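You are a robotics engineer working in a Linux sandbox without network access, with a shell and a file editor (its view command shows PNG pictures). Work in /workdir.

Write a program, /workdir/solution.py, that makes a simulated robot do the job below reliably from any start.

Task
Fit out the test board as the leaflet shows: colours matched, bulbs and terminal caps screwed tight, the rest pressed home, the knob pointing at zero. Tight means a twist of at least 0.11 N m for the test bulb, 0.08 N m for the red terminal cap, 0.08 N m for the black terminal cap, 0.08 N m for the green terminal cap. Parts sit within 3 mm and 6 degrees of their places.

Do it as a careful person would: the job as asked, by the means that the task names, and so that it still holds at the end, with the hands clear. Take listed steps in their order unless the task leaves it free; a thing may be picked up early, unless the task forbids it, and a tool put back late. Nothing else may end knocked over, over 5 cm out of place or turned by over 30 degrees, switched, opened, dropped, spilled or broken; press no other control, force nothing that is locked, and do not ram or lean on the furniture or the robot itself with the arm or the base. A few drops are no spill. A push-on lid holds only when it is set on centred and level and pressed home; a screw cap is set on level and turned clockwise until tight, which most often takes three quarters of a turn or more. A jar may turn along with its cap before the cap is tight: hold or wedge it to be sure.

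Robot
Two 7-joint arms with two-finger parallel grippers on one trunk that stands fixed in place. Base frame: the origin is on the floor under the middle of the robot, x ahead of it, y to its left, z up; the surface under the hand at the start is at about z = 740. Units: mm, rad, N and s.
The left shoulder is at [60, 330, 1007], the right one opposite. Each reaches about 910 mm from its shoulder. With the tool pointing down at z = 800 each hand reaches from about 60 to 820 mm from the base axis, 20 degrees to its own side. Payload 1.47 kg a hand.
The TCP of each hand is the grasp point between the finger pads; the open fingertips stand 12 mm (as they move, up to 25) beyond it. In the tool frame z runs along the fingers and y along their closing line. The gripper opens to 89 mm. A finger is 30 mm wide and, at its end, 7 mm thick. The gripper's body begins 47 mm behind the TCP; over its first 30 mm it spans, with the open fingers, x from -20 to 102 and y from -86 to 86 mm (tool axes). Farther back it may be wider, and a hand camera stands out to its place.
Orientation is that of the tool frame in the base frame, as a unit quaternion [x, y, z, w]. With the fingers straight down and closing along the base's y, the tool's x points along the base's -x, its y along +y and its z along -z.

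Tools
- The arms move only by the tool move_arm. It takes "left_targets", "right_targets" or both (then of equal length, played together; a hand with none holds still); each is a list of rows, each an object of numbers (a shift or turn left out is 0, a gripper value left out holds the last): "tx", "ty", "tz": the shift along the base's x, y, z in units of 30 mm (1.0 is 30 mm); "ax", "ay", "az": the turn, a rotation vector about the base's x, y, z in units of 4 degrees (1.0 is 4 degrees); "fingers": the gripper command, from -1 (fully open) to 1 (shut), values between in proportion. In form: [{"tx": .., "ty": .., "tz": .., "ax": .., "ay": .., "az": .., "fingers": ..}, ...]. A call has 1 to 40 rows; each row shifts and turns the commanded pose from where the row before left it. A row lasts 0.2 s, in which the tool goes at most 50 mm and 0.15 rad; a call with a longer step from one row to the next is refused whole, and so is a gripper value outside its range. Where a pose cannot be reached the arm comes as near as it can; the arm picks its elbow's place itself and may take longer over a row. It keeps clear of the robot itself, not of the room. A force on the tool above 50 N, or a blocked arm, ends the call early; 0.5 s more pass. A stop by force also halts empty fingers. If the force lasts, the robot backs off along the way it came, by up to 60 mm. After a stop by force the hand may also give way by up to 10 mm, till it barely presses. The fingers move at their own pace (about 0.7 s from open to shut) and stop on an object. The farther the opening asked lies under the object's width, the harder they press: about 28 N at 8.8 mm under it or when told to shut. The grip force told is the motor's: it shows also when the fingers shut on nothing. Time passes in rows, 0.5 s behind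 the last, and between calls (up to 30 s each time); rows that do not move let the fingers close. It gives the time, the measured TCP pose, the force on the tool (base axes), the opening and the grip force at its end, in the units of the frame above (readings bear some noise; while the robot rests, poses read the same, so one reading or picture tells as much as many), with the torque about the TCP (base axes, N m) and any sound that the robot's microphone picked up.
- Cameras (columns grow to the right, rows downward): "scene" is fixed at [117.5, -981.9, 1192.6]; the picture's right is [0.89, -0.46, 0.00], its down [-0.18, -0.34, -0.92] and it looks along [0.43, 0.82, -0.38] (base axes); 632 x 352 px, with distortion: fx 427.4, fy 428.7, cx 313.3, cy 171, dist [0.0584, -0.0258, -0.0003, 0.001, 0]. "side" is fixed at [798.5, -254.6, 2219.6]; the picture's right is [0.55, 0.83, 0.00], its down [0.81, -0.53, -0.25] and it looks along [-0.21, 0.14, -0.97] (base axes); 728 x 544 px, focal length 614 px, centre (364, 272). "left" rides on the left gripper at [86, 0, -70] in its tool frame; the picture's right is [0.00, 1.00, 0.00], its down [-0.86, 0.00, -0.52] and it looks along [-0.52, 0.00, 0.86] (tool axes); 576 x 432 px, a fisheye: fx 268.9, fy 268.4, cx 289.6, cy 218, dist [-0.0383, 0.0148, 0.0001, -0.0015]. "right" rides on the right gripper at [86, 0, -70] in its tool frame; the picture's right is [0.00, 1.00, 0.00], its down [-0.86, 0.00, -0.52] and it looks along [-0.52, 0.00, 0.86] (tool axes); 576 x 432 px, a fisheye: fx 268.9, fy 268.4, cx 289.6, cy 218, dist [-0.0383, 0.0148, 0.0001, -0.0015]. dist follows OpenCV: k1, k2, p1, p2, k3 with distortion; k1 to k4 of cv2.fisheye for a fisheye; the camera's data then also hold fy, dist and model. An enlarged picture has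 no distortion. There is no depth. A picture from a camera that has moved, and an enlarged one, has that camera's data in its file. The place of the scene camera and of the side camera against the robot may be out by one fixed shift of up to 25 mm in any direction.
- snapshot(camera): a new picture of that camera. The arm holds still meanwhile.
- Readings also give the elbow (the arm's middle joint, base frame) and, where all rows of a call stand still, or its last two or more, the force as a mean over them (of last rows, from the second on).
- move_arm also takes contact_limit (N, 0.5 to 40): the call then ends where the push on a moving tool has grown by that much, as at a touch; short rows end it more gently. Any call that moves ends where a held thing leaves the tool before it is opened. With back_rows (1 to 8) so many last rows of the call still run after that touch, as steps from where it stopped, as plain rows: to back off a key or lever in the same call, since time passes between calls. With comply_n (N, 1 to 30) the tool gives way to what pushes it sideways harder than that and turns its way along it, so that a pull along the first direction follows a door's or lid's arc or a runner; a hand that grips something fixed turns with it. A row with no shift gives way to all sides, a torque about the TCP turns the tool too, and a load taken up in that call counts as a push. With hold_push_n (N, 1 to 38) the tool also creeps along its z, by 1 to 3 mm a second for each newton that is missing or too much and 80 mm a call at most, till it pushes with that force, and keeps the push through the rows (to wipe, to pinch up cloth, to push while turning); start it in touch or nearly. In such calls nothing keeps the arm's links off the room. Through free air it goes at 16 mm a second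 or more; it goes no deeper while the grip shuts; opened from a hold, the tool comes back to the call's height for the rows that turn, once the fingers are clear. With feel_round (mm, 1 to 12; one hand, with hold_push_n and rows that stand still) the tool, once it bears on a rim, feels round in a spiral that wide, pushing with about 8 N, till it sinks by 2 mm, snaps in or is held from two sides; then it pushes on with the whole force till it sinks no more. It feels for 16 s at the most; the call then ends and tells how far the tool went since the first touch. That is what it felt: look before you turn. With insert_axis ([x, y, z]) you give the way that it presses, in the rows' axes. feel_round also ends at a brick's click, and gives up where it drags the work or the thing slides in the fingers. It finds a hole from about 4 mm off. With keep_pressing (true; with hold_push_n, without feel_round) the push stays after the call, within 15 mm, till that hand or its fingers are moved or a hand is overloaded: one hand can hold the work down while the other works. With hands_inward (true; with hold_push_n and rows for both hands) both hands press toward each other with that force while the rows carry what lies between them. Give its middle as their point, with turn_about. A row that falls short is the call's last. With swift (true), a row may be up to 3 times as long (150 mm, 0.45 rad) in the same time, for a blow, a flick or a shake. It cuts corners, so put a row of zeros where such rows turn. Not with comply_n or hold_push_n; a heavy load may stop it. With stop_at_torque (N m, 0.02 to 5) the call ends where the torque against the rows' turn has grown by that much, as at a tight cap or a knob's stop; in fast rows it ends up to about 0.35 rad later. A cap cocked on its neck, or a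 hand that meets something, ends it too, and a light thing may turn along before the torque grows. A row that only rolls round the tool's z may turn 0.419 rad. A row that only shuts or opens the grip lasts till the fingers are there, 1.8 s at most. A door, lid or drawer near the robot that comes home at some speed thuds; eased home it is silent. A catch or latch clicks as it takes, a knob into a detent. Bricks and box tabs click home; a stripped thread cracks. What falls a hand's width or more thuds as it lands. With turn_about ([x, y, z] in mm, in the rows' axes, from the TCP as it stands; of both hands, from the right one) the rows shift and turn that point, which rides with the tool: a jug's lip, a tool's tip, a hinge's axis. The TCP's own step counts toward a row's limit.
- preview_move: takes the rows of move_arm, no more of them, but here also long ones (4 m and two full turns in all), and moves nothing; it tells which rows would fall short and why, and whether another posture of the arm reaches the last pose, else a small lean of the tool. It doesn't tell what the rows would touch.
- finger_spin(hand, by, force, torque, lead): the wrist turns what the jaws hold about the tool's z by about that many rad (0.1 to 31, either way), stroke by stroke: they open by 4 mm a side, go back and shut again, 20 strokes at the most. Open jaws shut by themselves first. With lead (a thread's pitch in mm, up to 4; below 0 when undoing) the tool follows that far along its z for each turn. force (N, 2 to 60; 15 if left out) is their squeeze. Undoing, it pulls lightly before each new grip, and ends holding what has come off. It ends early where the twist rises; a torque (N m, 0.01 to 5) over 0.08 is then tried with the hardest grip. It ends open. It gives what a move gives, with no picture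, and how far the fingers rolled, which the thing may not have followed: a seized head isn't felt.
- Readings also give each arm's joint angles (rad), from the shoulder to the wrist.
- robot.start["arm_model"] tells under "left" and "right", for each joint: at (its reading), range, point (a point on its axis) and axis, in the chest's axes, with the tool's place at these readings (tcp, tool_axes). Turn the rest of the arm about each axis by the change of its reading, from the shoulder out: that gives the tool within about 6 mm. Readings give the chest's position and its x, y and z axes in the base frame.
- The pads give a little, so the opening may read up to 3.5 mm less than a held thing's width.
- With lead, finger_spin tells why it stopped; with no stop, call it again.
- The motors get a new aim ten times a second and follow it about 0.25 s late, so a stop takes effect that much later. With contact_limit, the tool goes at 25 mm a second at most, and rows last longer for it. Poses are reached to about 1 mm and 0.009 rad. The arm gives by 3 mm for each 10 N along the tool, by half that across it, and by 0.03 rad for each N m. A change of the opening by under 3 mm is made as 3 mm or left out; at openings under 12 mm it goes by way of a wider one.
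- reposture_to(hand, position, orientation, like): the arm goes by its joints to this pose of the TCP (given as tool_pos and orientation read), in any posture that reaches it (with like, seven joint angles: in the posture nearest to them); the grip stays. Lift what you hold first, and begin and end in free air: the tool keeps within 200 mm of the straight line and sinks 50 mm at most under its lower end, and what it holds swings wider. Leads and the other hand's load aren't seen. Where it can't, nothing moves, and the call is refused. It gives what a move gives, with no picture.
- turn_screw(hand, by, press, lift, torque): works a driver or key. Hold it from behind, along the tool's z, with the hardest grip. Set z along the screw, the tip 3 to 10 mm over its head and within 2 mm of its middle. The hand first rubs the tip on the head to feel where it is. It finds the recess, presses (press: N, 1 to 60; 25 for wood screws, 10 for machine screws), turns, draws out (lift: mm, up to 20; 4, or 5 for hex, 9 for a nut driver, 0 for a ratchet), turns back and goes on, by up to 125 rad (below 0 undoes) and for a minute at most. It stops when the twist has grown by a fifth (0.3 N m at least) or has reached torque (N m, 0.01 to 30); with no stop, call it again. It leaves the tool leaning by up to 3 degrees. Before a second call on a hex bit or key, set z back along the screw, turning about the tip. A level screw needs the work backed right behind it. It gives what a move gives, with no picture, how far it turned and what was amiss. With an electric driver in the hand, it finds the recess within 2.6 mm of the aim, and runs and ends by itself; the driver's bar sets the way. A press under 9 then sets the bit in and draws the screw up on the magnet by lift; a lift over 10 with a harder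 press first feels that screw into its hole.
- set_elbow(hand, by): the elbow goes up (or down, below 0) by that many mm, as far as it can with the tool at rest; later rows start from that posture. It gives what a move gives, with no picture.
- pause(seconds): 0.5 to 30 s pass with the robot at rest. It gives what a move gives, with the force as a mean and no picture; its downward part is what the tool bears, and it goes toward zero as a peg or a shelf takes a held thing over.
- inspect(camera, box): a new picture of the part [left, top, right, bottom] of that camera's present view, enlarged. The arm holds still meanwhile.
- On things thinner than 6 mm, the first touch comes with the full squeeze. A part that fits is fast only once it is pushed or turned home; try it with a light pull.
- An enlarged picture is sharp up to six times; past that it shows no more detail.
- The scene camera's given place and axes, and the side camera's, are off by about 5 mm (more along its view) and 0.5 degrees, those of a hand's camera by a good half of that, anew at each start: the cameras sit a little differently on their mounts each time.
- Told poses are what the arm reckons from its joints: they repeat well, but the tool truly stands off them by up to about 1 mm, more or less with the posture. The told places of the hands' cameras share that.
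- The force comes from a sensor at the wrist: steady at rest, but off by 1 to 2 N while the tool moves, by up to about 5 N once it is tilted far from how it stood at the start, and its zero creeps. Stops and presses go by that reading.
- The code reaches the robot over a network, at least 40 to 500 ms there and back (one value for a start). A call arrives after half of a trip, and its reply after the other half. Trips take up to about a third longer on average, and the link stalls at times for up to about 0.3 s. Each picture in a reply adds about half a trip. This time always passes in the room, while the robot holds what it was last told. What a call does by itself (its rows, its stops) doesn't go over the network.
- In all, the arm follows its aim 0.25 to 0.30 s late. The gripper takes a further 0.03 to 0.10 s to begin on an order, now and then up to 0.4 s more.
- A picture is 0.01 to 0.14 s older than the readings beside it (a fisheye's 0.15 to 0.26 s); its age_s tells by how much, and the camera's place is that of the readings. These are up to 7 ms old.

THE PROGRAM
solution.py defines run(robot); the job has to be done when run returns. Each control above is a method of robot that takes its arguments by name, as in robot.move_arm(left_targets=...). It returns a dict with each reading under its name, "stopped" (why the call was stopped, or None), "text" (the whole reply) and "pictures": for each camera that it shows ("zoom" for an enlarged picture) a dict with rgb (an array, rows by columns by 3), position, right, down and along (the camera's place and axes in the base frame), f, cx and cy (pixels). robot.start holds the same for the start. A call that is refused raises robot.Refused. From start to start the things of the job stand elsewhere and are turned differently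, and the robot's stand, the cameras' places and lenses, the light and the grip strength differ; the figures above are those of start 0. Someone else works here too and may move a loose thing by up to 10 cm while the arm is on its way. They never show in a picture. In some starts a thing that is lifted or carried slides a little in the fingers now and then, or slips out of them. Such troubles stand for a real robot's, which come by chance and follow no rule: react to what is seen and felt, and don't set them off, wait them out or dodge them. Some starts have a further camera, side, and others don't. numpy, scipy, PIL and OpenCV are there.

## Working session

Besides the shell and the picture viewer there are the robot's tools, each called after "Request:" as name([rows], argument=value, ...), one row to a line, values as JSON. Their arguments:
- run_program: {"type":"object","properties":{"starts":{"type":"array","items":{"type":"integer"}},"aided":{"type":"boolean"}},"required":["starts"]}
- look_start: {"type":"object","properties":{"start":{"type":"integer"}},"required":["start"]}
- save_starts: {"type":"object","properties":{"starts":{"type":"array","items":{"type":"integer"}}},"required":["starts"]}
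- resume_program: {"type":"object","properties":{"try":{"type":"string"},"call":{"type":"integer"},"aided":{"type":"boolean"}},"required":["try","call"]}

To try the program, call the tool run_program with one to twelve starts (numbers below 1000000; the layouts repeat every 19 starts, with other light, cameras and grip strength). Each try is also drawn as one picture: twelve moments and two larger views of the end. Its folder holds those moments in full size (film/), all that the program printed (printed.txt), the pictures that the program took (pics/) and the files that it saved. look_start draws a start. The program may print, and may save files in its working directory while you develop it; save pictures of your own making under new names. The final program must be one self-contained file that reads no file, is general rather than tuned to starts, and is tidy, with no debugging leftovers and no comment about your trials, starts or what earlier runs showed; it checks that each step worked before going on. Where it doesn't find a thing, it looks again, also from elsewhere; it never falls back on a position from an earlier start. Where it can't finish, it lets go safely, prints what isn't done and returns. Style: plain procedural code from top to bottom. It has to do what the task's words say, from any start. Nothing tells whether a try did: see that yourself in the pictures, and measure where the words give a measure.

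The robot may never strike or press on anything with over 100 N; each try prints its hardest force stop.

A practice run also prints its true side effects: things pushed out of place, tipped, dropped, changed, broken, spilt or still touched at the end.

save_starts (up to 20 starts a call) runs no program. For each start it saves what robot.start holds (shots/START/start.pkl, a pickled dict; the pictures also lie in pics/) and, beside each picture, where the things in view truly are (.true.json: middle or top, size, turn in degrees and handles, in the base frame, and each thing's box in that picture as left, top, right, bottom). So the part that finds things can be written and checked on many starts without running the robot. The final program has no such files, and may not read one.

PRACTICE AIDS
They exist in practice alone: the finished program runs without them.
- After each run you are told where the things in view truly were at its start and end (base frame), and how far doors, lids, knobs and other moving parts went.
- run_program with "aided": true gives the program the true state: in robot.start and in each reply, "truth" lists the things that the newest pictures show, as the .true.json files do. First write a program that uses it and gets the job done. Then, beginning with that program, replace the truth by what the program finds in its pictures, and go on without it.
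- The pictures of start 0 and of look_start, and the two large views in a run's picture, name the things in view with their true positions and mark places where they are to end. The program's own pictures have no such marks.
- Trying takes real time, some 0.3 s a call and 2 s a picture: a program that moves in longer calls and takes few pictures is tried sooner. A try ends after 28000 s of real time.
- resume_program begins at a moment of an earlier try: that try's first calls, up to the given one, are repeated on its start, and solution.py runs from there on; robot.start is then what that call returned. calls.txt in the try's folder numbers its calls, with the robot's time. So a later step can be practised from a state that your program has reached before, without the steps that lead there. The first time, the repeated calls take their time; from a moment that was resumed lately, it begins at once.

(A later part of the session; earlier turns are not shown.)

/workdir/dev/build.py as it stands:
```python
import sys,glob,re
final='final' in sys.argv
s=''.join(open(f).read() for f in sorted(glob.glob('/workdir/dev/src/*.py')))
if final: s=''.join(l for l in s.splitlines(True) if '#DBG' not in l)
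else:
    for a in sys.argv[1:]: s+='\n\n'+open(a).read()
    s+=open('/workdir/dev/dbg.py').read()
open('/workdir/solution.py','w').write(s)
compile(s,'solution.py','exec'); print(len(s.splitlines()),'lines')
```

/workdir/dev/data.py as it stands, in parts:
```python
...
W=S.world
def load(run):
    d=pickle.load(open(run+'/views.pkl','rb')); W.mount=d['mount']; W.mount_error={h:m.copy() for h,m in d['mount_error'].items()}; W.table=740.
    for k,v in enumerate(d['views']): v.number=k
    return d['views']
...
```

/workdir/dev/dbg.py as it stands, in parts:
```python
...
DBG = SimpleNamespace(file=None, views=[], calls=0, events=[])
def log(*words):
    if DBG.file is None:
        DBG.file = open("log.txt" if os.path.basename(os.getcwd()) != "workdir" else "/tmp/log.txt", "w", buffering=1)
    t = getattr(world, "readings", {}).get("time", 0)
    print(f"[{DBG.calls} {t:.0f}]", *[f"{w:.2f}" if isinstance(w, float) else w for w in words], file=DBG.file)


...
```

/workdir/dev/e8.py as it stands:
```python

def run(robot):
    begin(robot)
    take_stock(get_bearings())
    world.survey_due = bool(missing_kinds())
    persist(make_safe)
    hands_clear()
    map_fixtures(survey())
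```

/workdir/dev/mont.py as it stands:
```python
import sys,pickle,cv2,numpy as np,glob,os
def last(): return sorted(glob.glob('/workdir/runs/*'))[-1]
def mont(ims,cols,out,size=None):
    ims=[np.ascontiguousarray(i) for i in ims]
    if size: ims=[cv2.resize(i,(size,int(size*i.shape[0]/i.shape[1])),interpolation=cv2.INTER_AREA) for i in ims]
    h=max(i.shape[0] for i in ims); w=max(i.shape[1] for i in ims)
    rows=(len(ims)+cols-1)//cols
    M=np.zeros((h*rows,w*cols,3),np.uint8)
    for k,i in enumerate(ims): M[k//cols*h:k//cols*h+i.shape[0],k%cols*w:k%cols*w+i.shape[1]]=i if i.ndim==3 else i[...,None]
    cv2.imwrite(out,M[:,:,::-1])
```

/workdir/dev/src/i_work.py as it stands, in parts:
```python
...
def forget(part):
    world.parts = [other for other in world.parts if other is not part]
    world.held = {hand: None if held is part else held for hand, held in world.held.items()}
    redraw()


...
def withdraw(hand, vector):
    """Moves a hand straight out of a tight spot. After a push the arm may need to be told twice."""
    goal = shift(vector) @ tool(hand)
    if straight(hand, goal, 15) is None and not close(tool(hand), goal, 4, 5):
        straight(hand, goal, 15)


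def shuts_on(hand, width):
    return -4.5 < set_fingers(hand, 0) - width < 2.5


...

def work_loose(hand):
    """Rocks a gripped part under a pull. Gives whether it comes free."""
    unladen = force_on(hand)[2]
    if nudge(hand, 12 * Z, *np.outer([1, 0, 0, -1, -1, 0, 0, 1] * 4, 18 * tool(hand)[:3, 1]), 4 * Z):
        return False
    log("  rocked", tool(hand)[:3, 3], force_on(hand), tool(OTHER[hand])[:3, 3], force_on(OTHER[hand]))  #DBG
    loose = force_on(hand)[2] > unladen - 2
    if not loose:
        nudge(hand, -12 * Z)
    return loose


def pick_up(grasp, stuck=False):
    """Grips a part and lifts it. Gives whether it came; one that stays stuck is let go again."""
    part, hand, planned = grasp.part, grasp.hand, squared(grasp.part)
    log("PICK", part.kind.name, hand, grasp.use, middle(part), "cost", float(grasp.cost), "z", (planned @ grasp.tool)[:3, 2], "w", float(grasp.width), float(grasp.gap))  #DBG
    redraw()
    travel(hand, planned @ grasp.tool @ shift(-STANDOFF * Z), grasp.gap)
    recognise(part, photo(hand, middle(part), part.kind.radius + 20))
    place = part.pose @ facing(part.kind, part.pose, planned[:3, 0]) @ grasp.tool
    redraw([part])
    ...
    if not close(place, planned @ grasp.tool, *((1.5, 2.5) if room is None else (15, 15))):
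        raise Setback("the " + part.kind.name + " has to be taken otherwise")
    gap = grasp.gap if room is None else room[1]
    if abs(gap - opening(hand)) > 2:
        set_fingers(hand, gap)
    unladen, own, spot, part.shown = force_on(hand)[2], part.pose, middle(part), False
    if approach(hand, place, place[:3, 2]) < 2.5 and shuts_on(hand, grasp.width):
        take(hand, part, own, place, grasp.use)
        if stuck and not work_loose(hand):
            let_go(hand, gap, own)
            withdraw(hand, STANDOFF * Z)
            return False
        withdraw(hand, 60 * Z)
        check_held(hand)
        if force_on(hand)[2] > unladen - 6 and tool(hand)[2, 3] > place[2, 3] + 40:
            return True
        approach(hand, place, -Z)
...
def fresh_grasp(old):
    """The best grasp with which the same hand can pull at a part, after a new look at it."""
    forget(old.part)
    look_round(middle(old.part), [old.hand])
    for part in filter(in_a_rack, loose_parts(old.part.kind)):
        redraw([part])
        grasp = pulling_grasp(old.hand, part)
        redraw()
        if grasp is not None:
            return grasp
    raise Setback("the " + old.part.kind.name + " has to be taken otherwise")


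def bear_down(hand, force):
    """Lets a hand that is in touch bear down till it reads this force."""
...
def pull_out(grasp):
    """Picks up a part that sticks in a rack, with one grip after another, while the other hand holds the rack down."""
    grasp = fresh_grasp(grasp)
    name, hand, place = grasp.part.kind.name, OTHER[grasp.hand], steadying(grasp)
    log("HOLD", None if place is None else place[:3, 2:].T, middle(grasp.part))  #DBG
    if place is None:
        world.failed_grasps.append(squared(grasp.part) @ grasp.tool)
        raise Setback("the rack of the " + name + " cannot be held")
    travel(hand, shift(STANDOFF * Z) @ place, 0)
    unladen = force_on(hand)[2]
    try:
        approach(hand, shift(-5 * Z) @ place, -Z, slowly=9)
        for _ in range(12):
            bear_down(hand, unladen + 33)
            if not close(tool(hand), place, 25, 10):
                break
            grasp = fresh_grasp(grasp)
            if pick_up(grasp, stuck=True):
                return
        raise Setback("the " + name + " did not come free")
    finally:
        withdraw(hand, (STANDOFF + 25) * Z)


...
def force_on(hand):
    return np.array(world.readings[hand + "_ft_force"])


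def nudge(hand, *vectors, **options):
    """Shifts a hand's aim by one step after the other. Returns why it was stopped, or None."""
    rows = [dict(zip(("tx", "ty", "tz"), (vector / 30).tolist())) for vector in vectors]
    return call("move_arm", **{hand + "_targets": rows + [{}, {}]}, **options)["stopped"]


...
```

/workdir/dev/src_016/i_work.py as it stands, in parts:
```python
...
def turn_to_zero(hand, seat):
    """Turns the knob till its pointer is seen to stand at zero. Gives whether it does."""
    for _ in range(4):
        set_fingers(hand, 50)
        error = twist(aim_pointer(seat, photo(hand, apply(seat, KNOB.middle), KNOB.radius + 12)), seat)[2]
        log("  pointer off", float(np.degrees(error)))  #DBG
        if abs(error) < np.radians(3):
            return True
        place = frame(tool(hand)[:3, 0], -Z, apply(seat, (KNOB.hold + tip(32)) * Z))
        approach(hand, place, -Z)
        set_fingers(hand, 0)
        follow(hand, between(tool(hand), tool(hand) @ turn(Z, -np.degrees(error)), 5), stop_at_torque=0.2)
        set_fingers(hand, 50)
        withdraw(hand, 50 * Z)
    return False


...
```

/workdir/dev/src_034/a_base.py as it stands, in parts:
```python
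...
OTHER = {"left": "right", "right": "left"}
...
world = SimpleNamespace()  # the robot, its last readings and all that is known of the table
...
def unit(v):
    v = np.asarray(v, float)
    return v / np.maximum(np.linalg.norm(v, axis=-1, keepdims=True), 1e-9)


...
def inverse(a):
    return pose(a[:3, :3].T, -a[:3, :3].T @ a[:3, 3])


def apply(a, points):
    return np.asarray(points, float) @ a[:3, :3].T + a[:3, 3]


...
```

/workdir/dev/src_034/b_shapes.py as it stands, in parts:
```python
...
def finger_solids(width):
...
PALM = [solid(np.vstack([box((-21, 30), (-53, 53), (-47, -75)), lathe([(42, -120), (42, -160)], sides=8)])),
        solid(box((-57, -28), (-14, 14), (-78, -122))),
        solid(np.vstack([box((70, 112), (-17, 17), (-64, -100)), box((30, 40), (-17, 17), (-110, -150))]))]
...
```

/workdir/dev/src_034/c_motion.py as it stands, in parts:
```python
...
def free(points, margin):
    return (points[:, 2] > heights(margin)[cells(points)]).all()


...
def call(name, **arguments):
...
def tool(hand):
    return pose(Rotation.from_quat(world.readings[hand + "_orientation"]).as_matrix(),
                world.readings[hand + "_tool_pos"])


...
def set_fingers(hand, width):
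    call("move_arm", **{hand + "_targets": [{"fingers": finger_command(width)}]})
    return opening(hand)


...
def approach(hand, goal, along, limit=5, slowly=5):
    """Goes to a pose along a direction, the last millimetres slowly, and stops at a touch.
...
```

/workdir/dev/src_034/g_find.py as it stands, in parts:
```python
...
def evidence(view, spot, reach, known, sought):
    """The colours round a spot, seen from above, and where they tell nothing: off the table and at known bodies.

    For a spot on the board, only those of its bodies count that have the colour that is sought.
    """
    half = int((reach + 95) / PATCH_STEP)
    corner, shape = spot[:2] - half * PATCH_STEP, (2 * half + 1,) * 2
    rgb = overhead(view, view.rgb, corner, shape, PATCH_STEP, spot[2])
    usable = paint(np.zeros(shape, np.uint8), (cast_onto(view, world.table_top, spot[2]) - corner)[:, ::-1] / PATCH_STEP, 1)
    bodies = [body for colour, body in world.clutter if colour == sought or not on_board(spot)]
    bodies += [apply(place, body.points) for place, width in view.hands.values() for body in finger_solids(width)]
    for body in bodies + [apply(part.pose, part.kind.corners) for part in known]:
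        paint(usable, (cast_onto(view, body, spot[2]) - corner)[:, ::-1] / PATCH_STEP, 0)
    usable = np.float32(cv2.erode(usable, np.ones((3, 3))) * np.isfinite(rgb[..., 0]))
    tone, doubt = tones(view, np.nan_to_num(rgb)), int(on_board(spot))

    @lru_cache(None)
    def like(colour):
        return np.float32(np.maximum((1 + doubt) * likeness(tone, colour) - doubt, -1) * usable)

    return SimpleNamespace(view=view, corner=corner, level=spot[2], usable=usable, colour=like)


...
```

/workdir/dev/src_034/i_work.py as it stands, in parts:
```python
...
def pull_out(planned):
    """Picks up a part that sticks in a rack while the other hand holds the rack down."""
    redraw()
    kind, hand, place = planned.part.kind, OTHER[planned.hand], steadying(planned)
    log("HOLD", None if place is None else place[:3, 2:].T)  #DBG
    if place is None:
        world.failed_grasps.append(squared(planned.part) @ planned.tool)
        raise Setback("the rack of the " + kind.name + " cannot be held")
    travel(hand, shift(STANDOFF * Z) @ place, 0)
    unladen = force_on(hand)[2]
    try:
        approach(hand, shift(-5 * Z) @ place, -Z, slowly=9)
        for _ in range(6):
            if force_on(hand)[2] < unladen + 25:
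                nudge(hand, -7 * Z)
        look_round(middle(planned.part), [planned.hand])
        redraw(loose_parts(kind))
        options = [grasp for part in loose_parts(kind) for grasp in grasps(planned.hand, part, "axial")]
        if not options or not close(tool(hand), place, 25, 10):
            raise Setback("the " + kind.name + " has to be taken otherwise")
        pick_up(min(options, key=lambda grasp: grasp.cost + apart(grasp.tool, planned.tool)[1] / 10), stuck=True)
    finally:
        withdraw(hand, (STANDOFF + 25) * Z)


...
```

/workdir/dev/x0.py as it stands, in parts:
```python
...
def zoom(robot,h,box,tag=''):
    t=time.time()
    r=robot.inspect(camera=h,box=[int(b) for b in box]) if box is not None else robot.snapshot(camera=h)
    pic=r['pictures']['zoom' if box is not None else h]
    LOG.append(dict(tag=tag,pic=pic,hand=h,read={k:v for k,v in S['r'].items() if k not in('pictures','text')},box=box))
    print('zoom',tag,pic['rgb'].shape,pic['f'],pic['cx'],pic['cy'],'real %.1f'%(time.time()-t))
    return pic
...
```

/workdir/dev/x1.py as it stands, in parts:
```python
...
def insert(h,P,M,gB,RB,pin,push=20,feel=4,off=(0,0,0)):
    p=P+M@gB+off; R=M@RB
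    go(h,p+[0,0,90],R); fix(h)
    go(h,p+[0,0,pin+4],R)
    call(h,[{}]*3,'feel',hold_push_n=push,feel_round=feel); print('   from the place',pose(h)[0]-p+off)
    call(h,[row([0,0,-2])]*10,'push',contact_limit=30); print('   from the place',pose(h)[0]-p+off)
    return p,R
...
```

```bash
cd /workdir; for s in 109 128 147 185; do echo == $s; grep -vE "pins|bore|examine|swing|true_up|stock|leaning" runs/036_start$s/log.txt | awk -F'[][ ]' '$2>70' | grep -vE "contact_limit" | grep -vE "maybe" | sed 's/  */ /g' | cut -c1-170 | head -34; done
```

```text
== 109
[76 146] found black capacitor [659.9 307.48 774.82] axis [-0.01 -0. 1. ] share 0.61 fit 0.82
[76 146] found bulb [693.24 307.6 760.1 ] axis [-0.15 0.97 0.19] share 0.87 fit 1.07
[76 146] HOLD [[ 0.8 0. -0.6 ]
[92 179] found black capacitor [660.08 314.49 774.79] axis [-0.01 -0. 1. ] share 0.74 fit 0.84
[92 179] PICK black capacitor left axial [660.08 314.49 774.79] cost 5.71 z [ 0.01 0. -1. ] w 24.92 36.92
[95 193] hover black capacitor fit 0.84 0.86 moved [-1.09 -0.8 0.11] [ 0.49 0.42 -89.81]
[98 208] rocked [655.3 314.4 815.3] [ -0.8 0.9 -23.2] [533.1 289.3 786.9] [ 0. -0.6 36.5]
[109 223] found black capacitor [659.23 315.33 774.71] axis [-0.02 -0.01 1. ] share 0.64 fit 0.77
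[109 223] PICK black capacitor left axial [659.23 315.33 774.71] cost 5.88 z [ 0.02 0.01 -1. ] w 24.92 36.92
[112 237] hover black capacitor fit 0.77 0.84 moved [-0.9 -0.45 0.21] [ 1.72 0.89 -90.18]
[115 252] rocked [655.4 315.3 811.1] [ 0. 0.3 -22. ] [532.8 290. 784.5] [ 0.8 1.9 35.3]
[125 266] found black capacitor [659.03 316.58 774.78] axis [-0.01 -0. 1. ] share 0.69 fit 0.84
[125 266] PICK black capacitor left axial [659.03 316.58 774.78] cost 5.74 z [ 0.01 0. -1. ] w 24.92 36.92
[128 280] hover black capacitor fit 0.84 0.89 moved [-1.26 -0.65 0.13] [ 0.64 0.61 -90.06]
[131 294] rocked [654.3 316.2 815.8] [ -1. -1.6 -23.4] [532.2 290.6 786.2] [ 0. 1.9 36.9]
[141 308] found black capacitor [657.52 317.68 776.76] axis [-0.06 -0.01 1. ] share 0.66 fit 0.90
[141 308] PICK black capacitor left axial [657.52 317.68 776.76] cost 3.51 z [ 0.06 0.01 -1. ] w 24.92 42.92
[144 322] hover black capacitor fit 0.90 0.73 moved [ 0.36 -0.52 -0.27] [ 5.23 1.98 -88.85]
[147 337] rocked [653.3 317. 815.5] [ 0.8 -1.9 -23.6] [531.6 290.7 785.8] [-0.9 1.2 37.5]
[157 351] found black capacitor [656.41 318.1 774.79] axis [-0.02 -0. 1. ] share 0.56 fit 0.83
[157 351] PICK black capacitor left axial [656.41 318.1 774.79] cost 3.31 z [ 0.02 0. -1. ] w 24.92 36.92
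[160 363] hover black capacitor fit 0.83 0.90 moved [-0.54 -0.58 0.22] [ 0.9 0.79 -89.77]
[163 377] rocked [652.2 317.1 812.3] [ 0.3 -2.1 -23.3] [531.6 291.1 785.9] [-0.2 2.2 36.7]
[173 391] found black capacitor [655.97 318.43 777.15] axis [-0.07 -0.01 1. ] share 0.60 fit 0.92
[173 391] found blue capacitor [411.58 157.9 754.9 ] axis [-0.85 -0.53 0. ] share 0.62 fit 0.65
[173 391] PICK black capacitor left axial [655.97 318.43 777.15] cost 3.55 z [ 0.07 0.01 -1. ] w 24.92 42.92
[176 409] hover black capacitor fit 0.92 0.69 moved [ 1.48 -0.26 -0.18] [ 6.27 1.54 -91.21]
[179 423] rocked [652.6 316.3 812.2] [ 0.2 -2.8 -21.8] [532.2 290.7 784.3] [ 1.3 3.5 34.1]
[189 437] found black capacitor [657.38 317.84 774.64] axis [-0. -0. 1.] share 0.58 fit 0.77
[189 437] PICK black capacitor left axial [657.38 317.84 774.64] cost 3.07 z [ 0. 0. -1.] w 24.92 36.92
[192 450] hover black capacitor fit 0.77 0.91 moved [-1.87 -0.45 0.32] [ 0.31 -0.06 -90.59]
[195 464] rocked [651.7 316.6 813.1] [ -0.6 -2.5 -23.9] [531.7 290.7 786.3] [-1. 1.2 37.4]
[206 479] found black capacitor [655.53 317.65 774.76] axis [-0.02 -0.01 1. ] share 0.47 fit 0.78
[206 479] PICK black capacitor left axial [655.53 317.65 774.76] cost 2.85 z [ 0.02 0.01 -1. ] w 24.92 42.92
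== 128
[76 137] found black capacitor [658.75 303.32 773.96] axis [-0. -0. 1.] share 0.53 fit 0.75
[76 137] HOLD [[ 0.8 0. -0.6 ]
[93 169] found black capacitor [658.92 310.02 774.22] axis [-0.01 -0. 1. ] share 0.77 fit 0.80
[93 169] found bulb [691.92 308.26 759.35] axis [-0.06 0.98 0.19] share 0.89 fit 1.05
[93 169] PICK black capacitor left axial [658.92 310.02 774.22] cost 5.18 z [ 0.01 0. -1. ] w 24.92 42.92
[96 187] hover black capacitor fit 0.80 0.89 moved [-0.95 -0.43 0.25] [ 0.53 0.45 -89.48]
[99 201] rocked [653.9 311.2 815.8] [ 0.2 2.9 -26.2] [546.2 290.7 785. ] [ 2.1 -2. 35.9]
[109 213] found black capacitor [657.25 311.56 776.75] axis [-0.1 -0.02 0.99] share 0.75 fit 0.87
[109 213] PICK black capacitor left axial [657.25 311.56 776.75] cost 1.59 z [ 0.1 0.02 -0.99] w 24.92 42.92
[112 227] hover black capacitor fit 0.87 0.68 moved [ 2.43 0.01 -0.26] [ 9.23 2.22 -90.84]
[116 242] rocked [652.7 312.3 812.2] [ 0.3 2.1 -26.5] [544.8 291.2 784.6] [ 1. -1.7 35.7]
[127 257] found black capacitor [655.12 312.86 774.11] axis [-0.01 -0. 1. ] share 0.67 fit 0.73
[127 257] PICK black capacitor left axial [655.12 312.86 774.11] cost 0.25 z [ 0.01 0. -1. ] w 24.92 42.92
[130 271] hover black capacitor fit 0.73 0.89 moved [ 0.1 -0.28 0.36] [ 0.03 0.44 -89.84]
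[133 285] rocked [652.8 313.2 806.7] [ 1.5 -0.6 -24.1] [544.7 291.3 783. ] [ 2.3 -0.3 32.9]
[143 298] found black capacitor [655.29 314.63 774.07] axis [-0.01 -0. 1. ] share 0.78 fit 0.77
[143 298] PICK black capacitor left axial [655.29 314.63 774.07] cost 0.21 z [ 0.01 0. -1. ] w 24.92 42.92
[146 313] hover black capacitor fit 0.77 0.85 moved [-1.7 -1.19 0.32] [ 0.66 0.24 -89.42]
[149 327] rocked [649.7 313.2 810.8] [ 0.3 -1.5 -26.4] [544.7 291.7 784.9] [ 1.3 -0.8 35. ]
[150 328] > move_arm left {} [651.7 315.2 814.5] F [-1.6, -0.7, -5.9] w 24.80 stopped in row 2 (right hand): the force on the tool passed its limit at 50 N (the readings 
[167 349] found black capacitor [657.61 316.55 774. ] axis [-0.01 -0. 1. ] share 0.75 fit 0.79
[167 349] PICK black capacitor left axial [657.61 316.55 774. ] cost 3.14 z [ 0.01 0. -1. ] w 24.92 36.92
[170 363] hover black capacitor fit 0.79 0.90 moved [-1.42 -0.94 0.36] [ 0.18 0.34 -90.3 ]
[173 377] rocked [651.4 317.4 812.1] [ 0.7 2.7 -26.7] [542.1 293.1 784.9] [ 2.3 -2.7 36. ]
[174 378] > move_arm left {} [654. 316.3 815.2] F [1.5, 0.3, -6.7] w 24.80 stopped in row 2 (right hand): the force on the tool passed its limit at 50 N (the readings are
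[191 399] found black capacitor [658.03 317.15 774.12] axis [-0. -0. 1.] share 0.76 fit 0.78
[191 399] PICK black capacitor left axial [658.03 317.15 774.12] cost 5.10 z [ 0. 0. -1.] w 24.92 42.92
[194 412] hover black capacitor fit 0.78 0.94 moved [-0.99 -0.87 0.49] [ -0.33 0.44 -90.16]
[197 426] rocked [653.5 317.7 818. ] [ -0.8 0. -26.9] [540.7 293.5 784.6] [ 2.2 -2.2 36.4]
[208 441] found black capacitor [656.39 318.59 776.87] axis [-0.07 -0.02 1. ] share 0.68 fit 0.84
[208 441] PICK black capacitor left axial [656.39 318.59 776.87] cost 3.68 z [ 0.07 0.02 -1. ] w 24.92 42.92
[211 455] hover black capacitor fit 0.84 0.72 moved [ 1.61 0.13 -0.37] [ 6.45 2.15 -89.48]
[214 469] rocked [651.7 318.5 815.8] [ -1.3 0.5 -26.2] [540.2 294.8 784.1] [ 3.3 0.1 35.1]
[225 483] found black capacitor [656.07 319.63 776.82] axis [-0.06 -0. 1. ] share 0.66 fit 0.85
== 147
[76 167] found black capacitor [659.61 317.54 774.43] axis [-0.01 -0. 1. ] share 0.63 fit 0.75
[76 167] found bulb [697.86 310.2 759.89] axis [-0.01 0.98 0.19] share 0.88 fit 1.11
[76 167] HOLD [[ 0.8 0. -0.6 ]
[92 206] found black capacitor [659.26 325.45 774.81] axis [-0.01 0. 1. ] share 0.77 fit 0.87
[92 206] PICK black capacitor left axial [659.26 325.45 774.81] cost 2.67 z [ 0.01 -0. -1. ] w 24.92 42.92
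[95 220] hover black capacitor fit 0.87 0.88 moved [-0.93 -0.46 0.12] [ 0.27 0.2 -89.42]
[98 236] rocked [655.3 326.1 815.8] [ -1.4 1.3 -22.3] [534.5 292.8 786.4] [-0.5 -0.8 33.8]
[110 255] found black capacitor [658.74 325.82 774.68] axis [-0.01 -0.01 1. ] share 0.65 fit 0.76
[110 255] PICK black capacitor left axial [658.74 325.82 774.68] cost 2.83 z [ 0.01 0.01 -1. ] w 24.92 42.92
[113 268] hover black capacitor fit 0.76 0.88 moved [0.05 0.09 0.37] [ 0.72 0.8 -89.96]
[116 283] rocked [654.7 326.9 816.4] [ -1.3 -0.3 -23.5] [534.2 293.5 786.2] [ 0.4 0.1 34.6]
[127 302] found black capacitor [658.65 327.89 774.64] axis [-0.01 -0. 1. ] share 0.74 fit 0.82
[127 302] PICK black capacitor left axial [658.65 327.89 774.64] cost 3.25 z [ 0.01 0. -1. ] w 24.92 36.92
[130 316] hover black capacitor fit 0.82 0.92 moved [-0.37 -0.21 0.28] [ 0.48 0.42 -90.16]
[133 332] rocked [654.2 327.6 813.1] [ -0.7 -1.7 -23.8] [533.9 293.6 786.2] [-0.3 0.1 35.5]
[143 350] found black capacitor [658.07 328.26 774.63] axis [-0.01 -0. 1. ] share 0.60 fit 0.83
[143 350] PICK black capacitor left axial [658.07 328.26 774.63] cost 3.28 z [ 0.01 0. -1. ] w 24.92 36.92
[146 363] hover black capacitor fit 0.83 0.87 moved [-0.47 -0.09 0.06] [ 0.9 0.29 -89.62]
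[149 379] rocked [652.9 328.3 811.6] [ -0.6 -0.7 -22.9] [534. 294.2 785.7] [ 1. 1.4 34. ]
[160 397] found black capacitor [657.9 329.45 774.66] axis [-0.01 0. 1. ] share 0.74 fit 0.82
[160 397] PICK black capacitor left axial [657.9 329.45 774.66] cost 3.24 z [ 0.01 -0. -1. ] w 24.92 36.92
[163 410] hover black capacitor fit 0.82 0.92 moved [-0.54 -0.16 0.44] [ 0.49 0.42 -89.48]
[166 425] rocked [654. 329.5 810.5] [ -2.5 -0.2 -18.8] [533.2 294.1 784.4] [ 1.2 2.8 31.8]
[176 440] found black capacitor [355.58 260.04 752.52] axis [ 0.17 -0.98 0. ] share 0.82 fit 0.76
[178 455] SETBACK the black capacitor has to be taken otherwise 
[231 548] table 294.00 994.00 -656.00 544.00 leaflet [ 735.17 -180. 761.93 232. ] racks [array([516.57, 322.02, 318.49, 236.79]), array([ 700.18, -335.29, 104.12, 141.18]
== 185
[76 138] found black capacitor [659.06 288.65 774.65] axis [-0. -0. 1.] share 0.74 fit 0.78
[76 138] HOLD [[ 0.8 0. -0.6 ]
[92 170] found black capacitor [659.39 287.66 774.55] axis [-0.01 -0. 1. ] share 0.74 fit 0.80
[92 170] PICK black capacitor left axial [659.39 287.66 774.55] cost 11.35 z [ 0.01 0. -1. ] w 24.86 38.86
[95 181] hover black capacitor fit 0.80 0.84 moved [-1.93 -0.58 0.46] [ 0.76 0.45 -91.53]
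[98 196] rocked [651.8 288.1 816.1] [ -1.5 2.3 -25. ] [532.6 285.9 786.5] [-2.1 -2. 36.5]
[99 197] > move_arm left {} [654. 287.1 819.4] F [0.8, 0.3, -5.9] w 24.80 stopped in row 2 (right hand): the force on the tool passed its limit at 50 N (the readings are 
[115 216] found black capacitor [348.78 280.19 752.39] axis [ 0.07 -1. 0. ] share 0.84 fit 1.30
[115 216] found bulb [694.08 302.47 759.78] axis [-0.03 0.98 0.19] share 0.90 fit 1.09
[117 229] SETBACK the black capacitor has to be taken otherwise 
[170 300] table 296.00 994.00 -654.00 546.00 leaflet [ 735.68 -184. 759.36 226. ] racks [array([518.76, 300.05, 302.55, 195.57]), array([ 700.61, -333.91, 101.26, 135.87]
```

```bash
cd /workdir; sed -n 94,101p runs/035_start147/calls.txt | cut -c1-250; cat > dev/e7.py <<'E'

def show(tag):
    r = world.readings
    call("inspect", camera="right", box=BOX)
    print(DBG.calls, tag[:20], r["time"], "L", tool("left")[:3, 3], "F", r["left_ft_force"], "T", r["left_ft_torque"], "R", tool("right")[2, 3], "F", r["right_ft_force"])


def run(robot):
    world.robot, world.readings, world.sounds = robot, robot.start, []
    world.mount = world.mount_error = None
    hand = "left"
    place = tool(hand)
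    show("start")
    for k in range(4):
        set_fingers(hand, 0)
        show("shut")
        nudge(hand, 12 * Z)
        show("pull")
        s = nudge(hand, *np.outer([1, 0, 0, -1, -1, 0, 0, 1] * 4, 18 * place[:3, 1]), 4 * Z)
        show("rocked")
        if s or force_on("left")[2] > -2:
            break
        nudge(hand, *[-3 * Z] * 4)
        show("eased")
        set_fingers(hand, 37)
        withdraw(hand, 10 * Z)
        show("open")
        call("pause", seconds=30)
        show("waited")
        approach(hand, place, -Z)
E
grep -n "^99" runs/035_start147/calls.txt; python3 - <<'E'
import json
print(json.load(open('/workdir/runs/035_start147/pics/000_right.json')).keys())
E
```

```text
94 235.3 s inspect
95 237.1 s move_arm
96 241.9 s move_arm
97 243.5 s move_arm
98 251.6 s move_arm
99 252.1 s inspect
100 253.8 s move_arm
101 256.3 s move_arm
99:99 252.1 s inspect
dict_keys(['position', 'right', 'down', 'along', 'f', 'cx', 'cy', 'fy', 'dist', 'model', 'age_s'])
```

```bash
cd /workdir; python3 - <<'E'
import sys; sys.path.insert(0,'/workdir/dev')
from data import *
V=load('runs/035_start147'); v=[v for v in V if v.call==99][0]
lens=json.load(open('/workdir/runs/035_start147/pics/000_right.json'))
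x,y,z=S.apply(S.inverse(v.hands['right'][0]@W.mount['right']@W.mount_error['right']),[659,327,766])
a=np.arctan2(np.hypot(x,y),z); m=[lens['cx'],lens['cy']]+lens['f']*a*(1+lens['dist'][0]*a*a)*S.unit([x,y]); b=[int(t) for t in np.r_[m-45,m+45]]; print(b)
open('dev/e7.py','a').write('\n\nBOX = %s\n'%b)
E
python3 dev/build.py dev/e7.py
```

```text
[150, 214, 240, 304]
2401 lines
```

Request:
resume_program(try="035_start147", call=96)

```text
start 147: the program ran to its end; ended at 460 s after 57 calls; force stops 0; side effects: tb block is still touched; picture: runs/037_start147/film.png
truly, at the start (base frame, mm): test bulb middle [718.0, 431.0, 759.0], turned 6.0 degrees; test bulb middle [679.0, 300.0, 758.0], turned -49.0 degrees; fuse carrier middle [652.0, -396.0, 754.0], turned -126.0 degrees; fuse carrier middle [561.0, -314.0, 752.0], turned -115.0 degrees; black capacitor middle [661.0, 255.0, 776.0], turned -160.0 degrees; shorting link middle [518.0, 167.0, 746.0], turned -114.0 degrees; yellow capacitor middle [382.0, -159.0, 753.0], turned 72.0 degrees; shorting link middle [680.0, 175.0, 746.0], turned 110.0 degrees; blue capacitor middle [415.0, 161.0, 755.0], turned -151.0 degrees; shorting link middle [333.0, 246.0, 746.0], turned -36.0 degrees; red capacitor middle [358.0, 79.0, 756.0], turned -7.0 degrees; shorting link middle [395.0, 420.0, 746.0], turned -110.0 degrees; regulator knob middle [561.0, -407.0, 749.0], turned -61.0 degrees; orange lens middle [608.0, -517.0, 748.0], turned -158.0 degrees; green lens middle [472.0, -593.0, 748.0], turned 92.0 degrees; red terminal cap middle [476.0, -266.0, 749.0], turned 6.0 degrees
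truly, at the end (base frame, mm): test bulb middle [718.0, 431.0, 759.0], turned 6.0 degrees; test bulb middle [727.0, 306.0, 759.0], turned -3.0 degrees; fuse carrier middle [652.0, -396.0, 754.0], turned -126.0 degrees; fuse carrier middle [561.0, -314.0, 752.0], turned -115.0 degrees; black capacitor middle [667.0, 327.0, 776.0], turned -148.0 degrees; shorting link middle [518.0, 167.0, 746.0], turned -114.0 degrees; yellow capacitor middle [382.0, -159.0, 753.0], turned 72.0 degrees; shorting link middle [680.0, 175.0, 746.0], turned 110.0 degrees; blue capacitor middle [415.0, 161.0, 755.0], turned -151.0 degrees; shorting link middle [333.0, 246.0, 746.0], turned -36.0 degrees; red capacitor middle [358.0, 79.0, 756.0], turned -7.0 degrees; shorting link middle [395.0, 420.0, 746.0], turned -110.0 degrees; regulator knob middle [561.0, -407.0, 749.0], turned -61.0 degrees; orange lens middle [608.0, -517.0, 748.0], turned -158.0 degrees; green lens middle [472.0, -593.0, 748.0], turned 92.0 degrees; red terminal cap middle [476.0, -266.0, 749.0], turned 6.0 degrees
 803.4] F [1.0, 4.0, 0.4] T [0.1, -0.16, 0.21] R 785.8 F [-6.3, -6.4, 29.3]
5 pull 246.3 L [658.4 330.9 804.1] F [7.9, 4.5, -16.1] T [0.2, -0.31, 0.14] R 785.8 F [-7.2, -7.2, 30.0]
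7 rocked 254.9 L [657.9 329.2 809.6] F [2.0, 1.8, -19.3] T [0.31, 0.01, 0.17] R 786.9 F [-1.2, -1.2, 27.4]
9 eased 257.7 L [658.  329.2 807.7] F [-6.7, 2.7, -1.8] T [0.23, 0.39, 0.16] R 785.8 F [0.6, 0.2, 25.3]
12 open 261.8 L [659.1 327.  816.7] F [0.1, -0.1, 0.2] T [0.02, 0.03, 0.0] R 785.8 F [0.4, 0.0, 25.3]
14 waited 293.3 L [659.2 327.1 816.7] F [0.0, -0.2, 0.3] T [0.02, 0.02, 0.01] R 785.8 F [0.6, 0.2, 25.3]
17 shut 298.0 L [658.9 329.6 802.5] F [0.0, 2.5, 0.8] T [0.15, -0.04, 0.24] R 785.8 F [0.5, 0.2, 25.4]
19 pull 300.2 L [657.2 328.9 803.9] F [5.3, 2.6, -16.0] T [0.16, -0.08, 0.24] R 785.8 F [-0.8, -1.7, 25.8]
21 rocked 308.9 L [656.2 327.  808. ] F [-2.4, -0.5, -18.1] T [0.18, 0.28, 0.14] R 786.9 F [0.8, 2.1, 26.3]
23 eased 311.8 L [657.3 327.1 806.2] F [-8.6, -0.5, -3.3] T [0.15, 0.44, 0.1] R 785.8 F [2.5, 3.4, 24.6]
26 open 316.6 L [658.7 326.  816.1] F [0.0, 0.0, 0.1] T [0.0, 0.0, 0.01] R 785.8 F [2.4, 3.7, 24.7]
28 waited 348.1 L [658.7 326.1 816.1] F [-0.2, -0.1, 0.1] T [0.01, -0.03, 0.02] R 785.8 F [2.3, 3.7, 24.6]
31 shut 353.1 L [660.1 327.8 803.3] F [0.5, 0.4, 1.5] T [0.04, 0.02, 0.22] R 785.8 F [2.3, 3.8, 24.2]
33 pull 355.4 L [658.  327.6 804. ] F [6.5, 0.4, -14.5] T [0.06, -0.29, 0.23] R 785.7 F [-0.3, 2.0, 25.9]
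35 rocked 364.0 L [656.5 327.  808.1] F [-2.2, 0.0, -18.5] T [0.14, 0.16, 0.12] R 786.5 F [0.2, 1.7, 26.2]
37 eased 366.7 L [657.7 327.4 806.9] F [-8.5, -1.2, -2.6] T [0.01, 0.45, 0.09] R 785.6 F [1.8, 2.8, 24.7]
40 open 370.6 L [659.4 327.5 816.5] F [-0.2, -0.1, 0.3] T [0.0, -0.01, 0.02] R 785.6 F [1.5, 2.8, 24.9]
42 waited 402.1 L [659.4 327.5 816.5] F [-0.3, -0.3, 0.2] T [0.03, -0.03, 0.02] R 785.6 F [1.6, 2.7, 25.0]
45 shut 406.9 L [659.7 327.5 802.4] F [-0.2, 1.3, 0.5] T [0.1, -0.08, 0.24] R 785.7 F [1.5, 2.5, 24.7]
47 pull 409.1 L [657.1 326.9 803.6] F [6.2, 1.6, -16.3] T [0.1, -0.22, 0.2] R 785.7 F [-0.2, 1.3, 25.6]
49 rocked 417.6 L [656.6 326.6 812.5] F [0.2, -1.9, -20.4] T [0.16, 0.11, 0.11] R 789.4 F [-0.5, 0.0, 28.6]
51 eased 420.4 L [657.  327.  807.2] F [-5.3, -1.4, -11.0] T [0.12, 0.31, 0.1] R 785.6 F [2.7, 2.7, 24.8]
54 open 424.8 L [659.  326.8 816.9] F [-0.5, -0.1, 0.4] T [0.02, -0.07, 0.0] R 785.6 F [2.5, 3.3, 24.4]
56 waited 456.4 L [659.8 326.9 816.7] F [-0.5, -0.3, -0.1] T [0.03, -0.08, 0.01] R 785.6 F [2.2, 3.2, 24.3]
cpu 1
```

```bash
cd /workdir; python3 - <<'E'
import cv2,glob,os,sys
sys.path.insert(0,'dev')
from mont import mont
fs=sorted(glob.glob('runs/037_start147/pics/*zoom.png'),key=lambda f:int(os.path.basename(f).split('_')[0]))
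print(len(fs))
fs=fs[-24:]
ims=[]
for f,t in zip(fs,['shut','pull','rocked','eased','open','waited']*4):
    im=cv2.imread(f)[:,:,::-1]; im=cv2.resize(im[60:460,90:490],(320,320)); cv2.putText(im,t,(5,20),0,0.6,(0,0,255),2); ims.append(im)
mont(ims,6,'pics/a.png')
E
```

```text
25
```

View /workdir/pics/a.png

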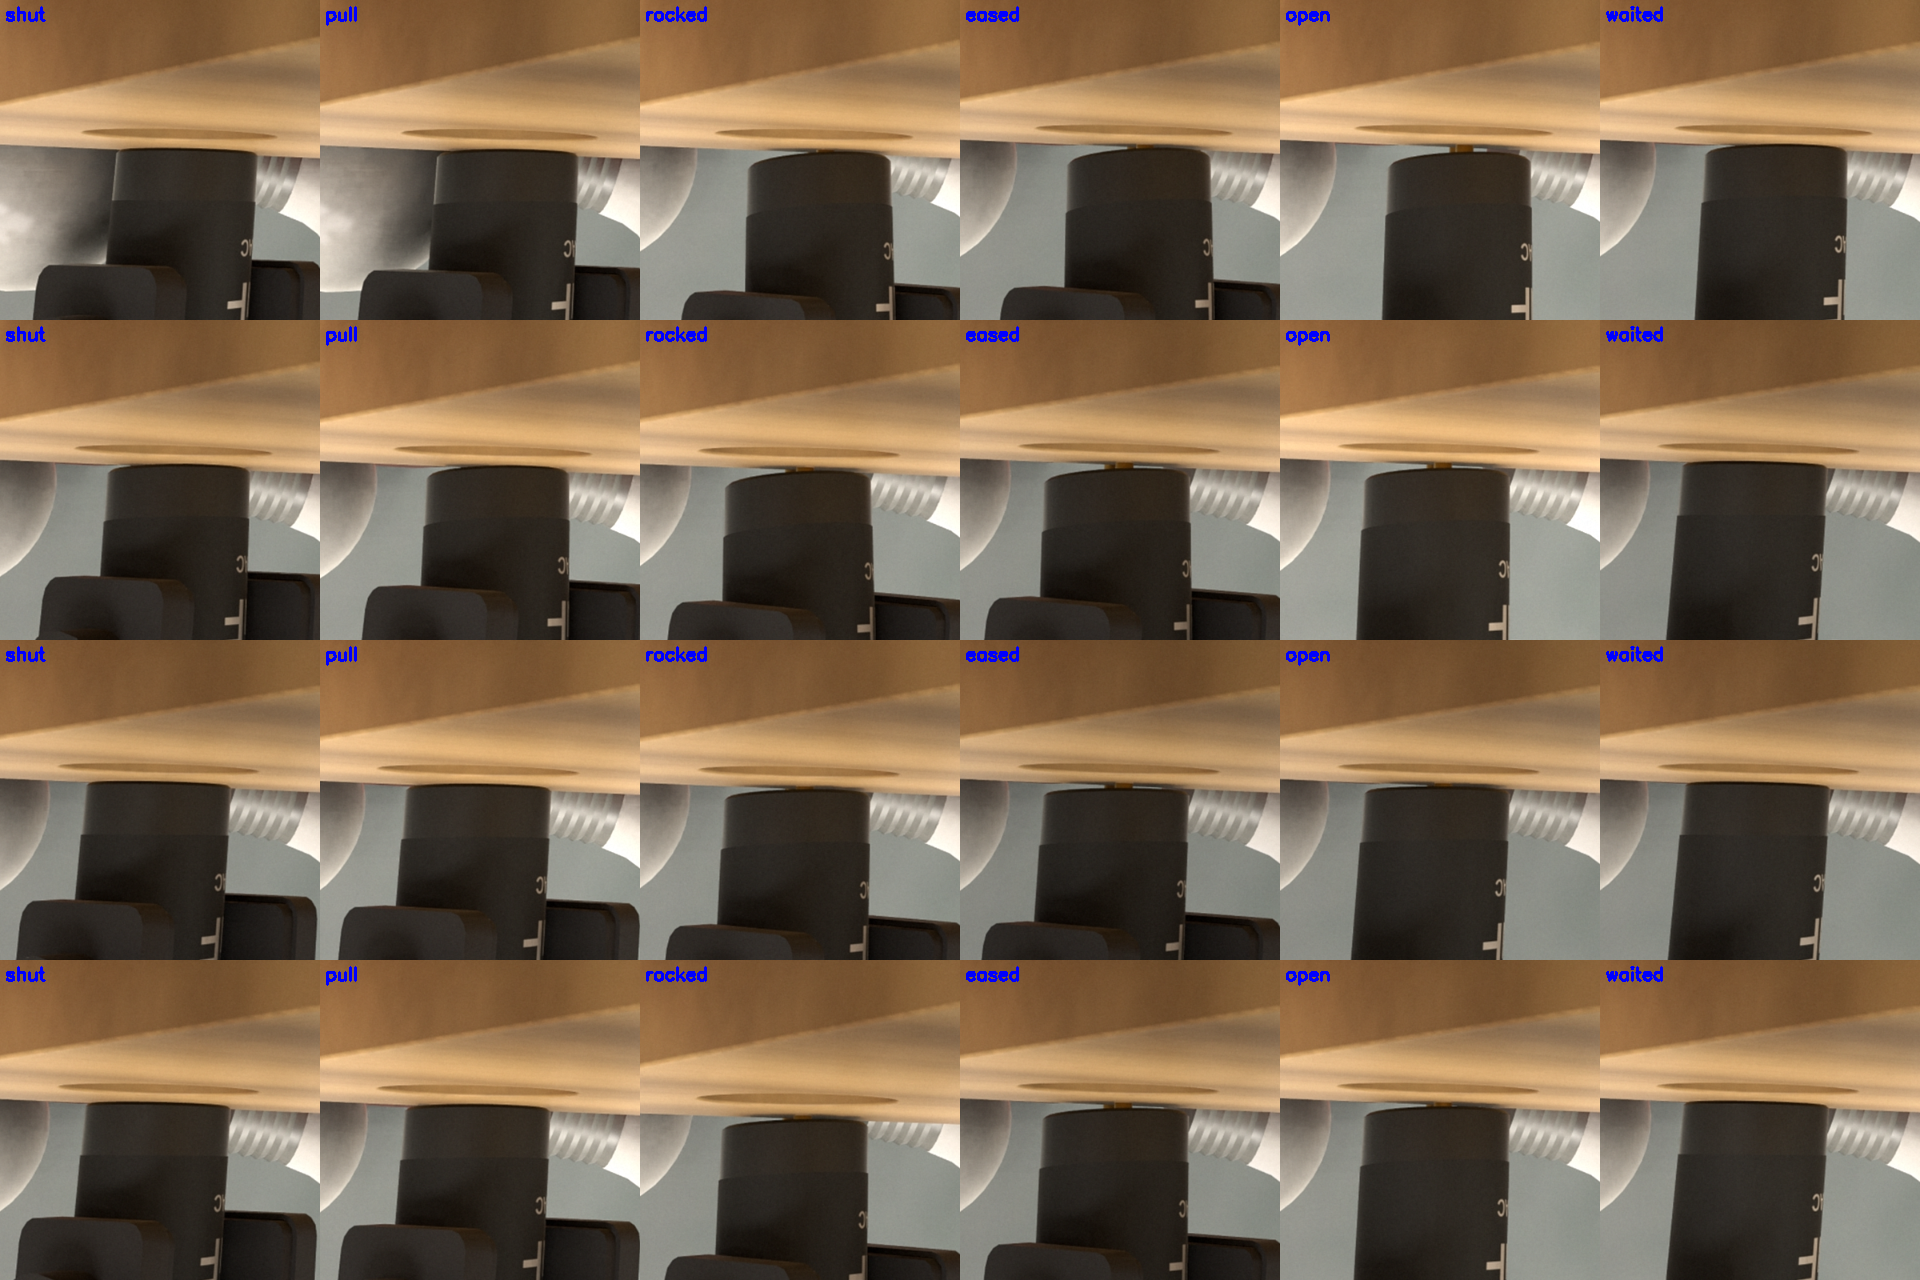

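```bash
cd /workdir; cat > dev/e7.py <<'E'

def show(tag):
    r = world.readings
    call("inspect", camera="right", box=[150, 214, 240, 304])
    print(tag[:20], r["time"], "L", tool("left")[:3, 3], "F", r["left_ft_force"], "R", tool("right")[2, 3])


def run(robot):
    world.robot, world.readings, world.sounds = robot, robot.start, []
    world.mount = world.mount_error = None
    hand = "left"
    place = tool(hand)
    nudge("right", -5 * Z - 2 * X - 2 * Y)
    set_fingers(hand, 0)
    nudge(hand, 9 * Z + 3 * X + 8 * X)
    for k in range(18):
        way = -1 if k % 2 == 0 else 1
        s = nudge(hand, 16 * way * X - 0.3 * 16 * way * Z, *np.outer([1, 0, 0, -1, -1, 0, 0, 1] * 3, 10 * place[:3, 1]))
        show("push %d" % way)
        if s or force_on("left")[2] > -2:
            break
        nudge(hand, np.clip(0.6 * (14 + force_on("left")[2]), -2, 3) * Z)
E
cat > dev/side.py <<'E'
import cv2,glob,os,sys
sys.path.insert(0,'dev')
from mont import mont
fs=sorted(glob.glob(f'runs/{sys.argv[1]}*/pics/*zoom.png'),key=lambda f:int(os.path.basename(f).split('_')[0]))[-24:]
ims=[]
for k,f in enumerate(fs):
    im=cv2.imread(f)[::-1,::-1,::-1]; im=cv2.resize(im[20:420,86:486],(260,260)); cv2.putText(im,str(k),(5,20),0,0.6,(0,0,255),2); ims.append(im)
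mont(ims,6,'pics/a.png')
E
python3 dev/build.py dev/e7.py
```

```text
2390 lines
```

Request:
resume_program(try="035_start147", call=96)

```text
start 147: the program ran to its end; ended at 296 s after 20 calls; force stops 0; side effects: tb block is still touched; tb capacitor black is still touched; picture: runs/038_start147/film.png
truly, at the start (base frame, mm): test bulb middle [718.0, 431.0, 759.0], turned 6.0 degrees; test bulb middle [679.0, 300.0, 758.0], turned -49.0 degrees; fuse carrier middle [652.0, -396.0, 754.0], turned -126.0 degrees; fuse carrier middle [561.0, -314.0, 752.0], turned -115.0 degrees; black capacitor middle [661.0, 255.0, 776.0], turned -160.0 degrees; shorting link middle [518.0, 167.0, 746.0], turned -114.0 degrees; yellow capacitor middle [382.0, -159.0, 753.0], turned 72.0 degrees; shorting link middle [680.0, 175.0, 746.0], turned 110.0 degrees; blue capacitor middle [415.0, 161.0, 755.0], turned -151.0 degrees; shorting link middle [333.0, 246.0, 746.0], turned -36.0 degrees; red capacitor middle [358.0, 79.0, 756.0], turned -7.0 degrees; shorting link middle [395.0, 420.0, 746.0], turned -110.0 degrees; regulator knob middle [561.0, -407.0, 749.0], turned -61.0 degrees; orange lens middle [608.0, -517.0, 748.0], turned -158.0 degrees; green lens middle [472.0, -593.0, 748.0], turned 92.0 degrees; red terminal cap middle [476.0, -266.0, 749.0], turned 6.0 degrees
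truly, at the end (base frame, mm): test bulb middle [718.0, 431.0, 759.0], turned 6.0 degrees; test bulb middle [742.0, 302.0, 759.0], turned 41.0 degrees; fuse carrier middle [652.0, -396.0, 754.0], turned -126.0 degrees; fuse carrier middle [561.0, -314.0, 752.0], turned -115.0 degrees; black capacitor middle [669.0, 330.0, 780.0], turned -150.0 degrees; shorting link middle [518.0, 167.0, 746.0], turned -114.0 degrees; yellow capacitor middle [382.0, -159.0, 753.0], turned 72.0 degrees; shorting link middle [680.0, 175.0, 746.0], turned 110.0 degrees; blue capacitor middle [415.0, 161.0, 755.0], turned -151.0 degrees; shorting link middle [333.0, 246.0, 746.0], turned -36.0 degrees; red capacitor middle [358.0, 79.0, 756.0], turned -7.0 degrees; shorting link middle [395.0, 420.0, 746.0], turned -110.0 degrees; regulator knob middle [561.0, -407.0, 749.0], turned -61.0 degrees; orange lens middle [608.0, -517.0, 748.0], turned -158.0 degrees; green lens middle [472.0, -593.0, 748.0], turned 92.0 degrees; red terminal cap middle [476.0, -266.0, 749.0], turned 6.0 degrees
push -1 252.7 L [653.6 330.  808. ] F [4.4, 3.1, -15.6] R 785.5
push 1 261.3 L [668.4 323.2 808.6] F [-4.9, -4.1, -4.3] R 785.6
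push -1 269.8 L [652.6 327.6 815.6] F [1.3, 0.1, -18.0] R 785.6
push 1 278.5 L [671.1 324.1 816.6] F [-0.8, -3.2, -4.6] R 785.8
push -1 287.1 L [654.1 329.3 822.3] F [-1.1, 2.6, -6.8] R 785.7
push 1 295.6 L [669.6 329.6 822.5] F [-2.8, 2.2, -0.4] R 785.7
cpu 1
```

```bash
cd /workdir; python3 dev/side.py 038
```

```text
(no output)
```

View /workdir/pics/a.png

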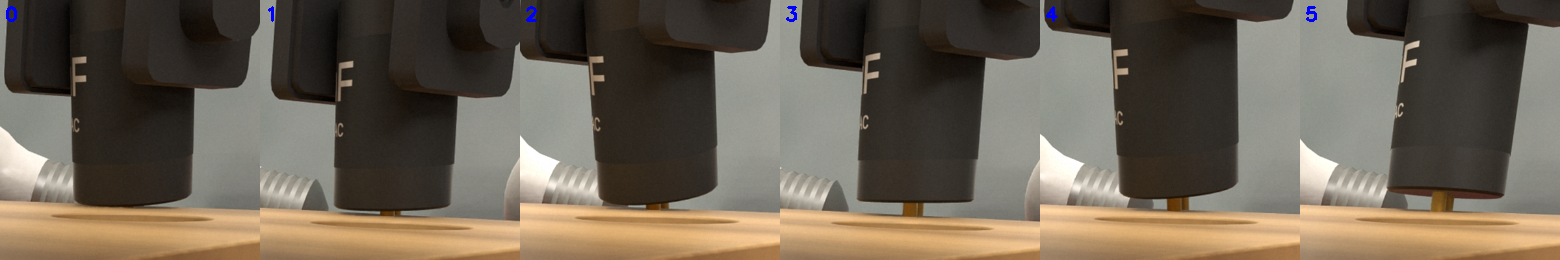

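```bash
cd /workdir; python3 - <<'E'
p='dev/src/i_work.py'; s=open(p).read()
old=s[s.index("def work_loose("):s.index("def pick_up(")]
new='''def work_loose(hand, gap):
    """Rocks a gripped part under a pull, leaning it to and fro. Gives whether it comes free.

    The fingers creep up the part, so they grip afresh now and then, too quickly for it to sink back.
    """
    unladen, ahead = force_on(hand)[2], tool(hand)[:3, 0]
    rocking = np.outer([1, 0, 0, -1, -1, 0, 0, 1] * 3, 12 * tool(hand)[:3, 1])
    for _ in range(6):
        if nudge(hand, 5 * Z, 5 * Z, *rocking) or nudge(hand, 14 * ahead, *rocking) or nudge(hand, 4 * Z - 10 * ahead):
            return False
        log("  rocked", tool(hand)[:3, 3], force_on(hand), tool(OTHER[hand])[:3, 3], force_on(OTHER[hand]))  #DBG
        if force_on(hand)[2] > unladen - 2:
            return True
        nudge(hand, *[-2 * Z - 0.8 * ahead] * 5)
        set_fingers(hand, gap)
        if nudge(hand, -4 * Z) or not shuts_on(hand, world.held[hand].width):
            return False
    return False


'''
s=s.replace(old,new).replace("not work_loose(hand):","not work_loose(hand, gap):").replace("    forget(old.part)\n","")
s=s.replace('''        for _ in range(12):
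            bear_down(hand, unladen + 33)''','''        for _ in range(4):
            bear_down(hand, unladen + 31)''')
s=s.replace("sticks in a rack, with one grip after another, while","sticks in a rack while")
open(p,'w').write(s)
p='dev/src/g_find.py'; s=open(p).read()
s=s.replace('''    bodies += [apply(place, body.points) for place, width in view.hands.values() for body in finger_solids(width)]
''','''    for hand, (place, width) in view.hands.items():
        bodies += [apply(place, body.points) for body in finger_solids(width) + PALM * (hand != view.hand)]
''')
open(p,'w').write(s)
E
python3 dev/build.py dev/e8.py; python3 dev/pm.py 036_start185 450 3 $(ls runs/036_start185/pics | grep zoom.png | cut -d_ -f1 | sed 's/^0*//' | sort -n | sed -n '36,44p')
```

```text
2384 lines
9
```

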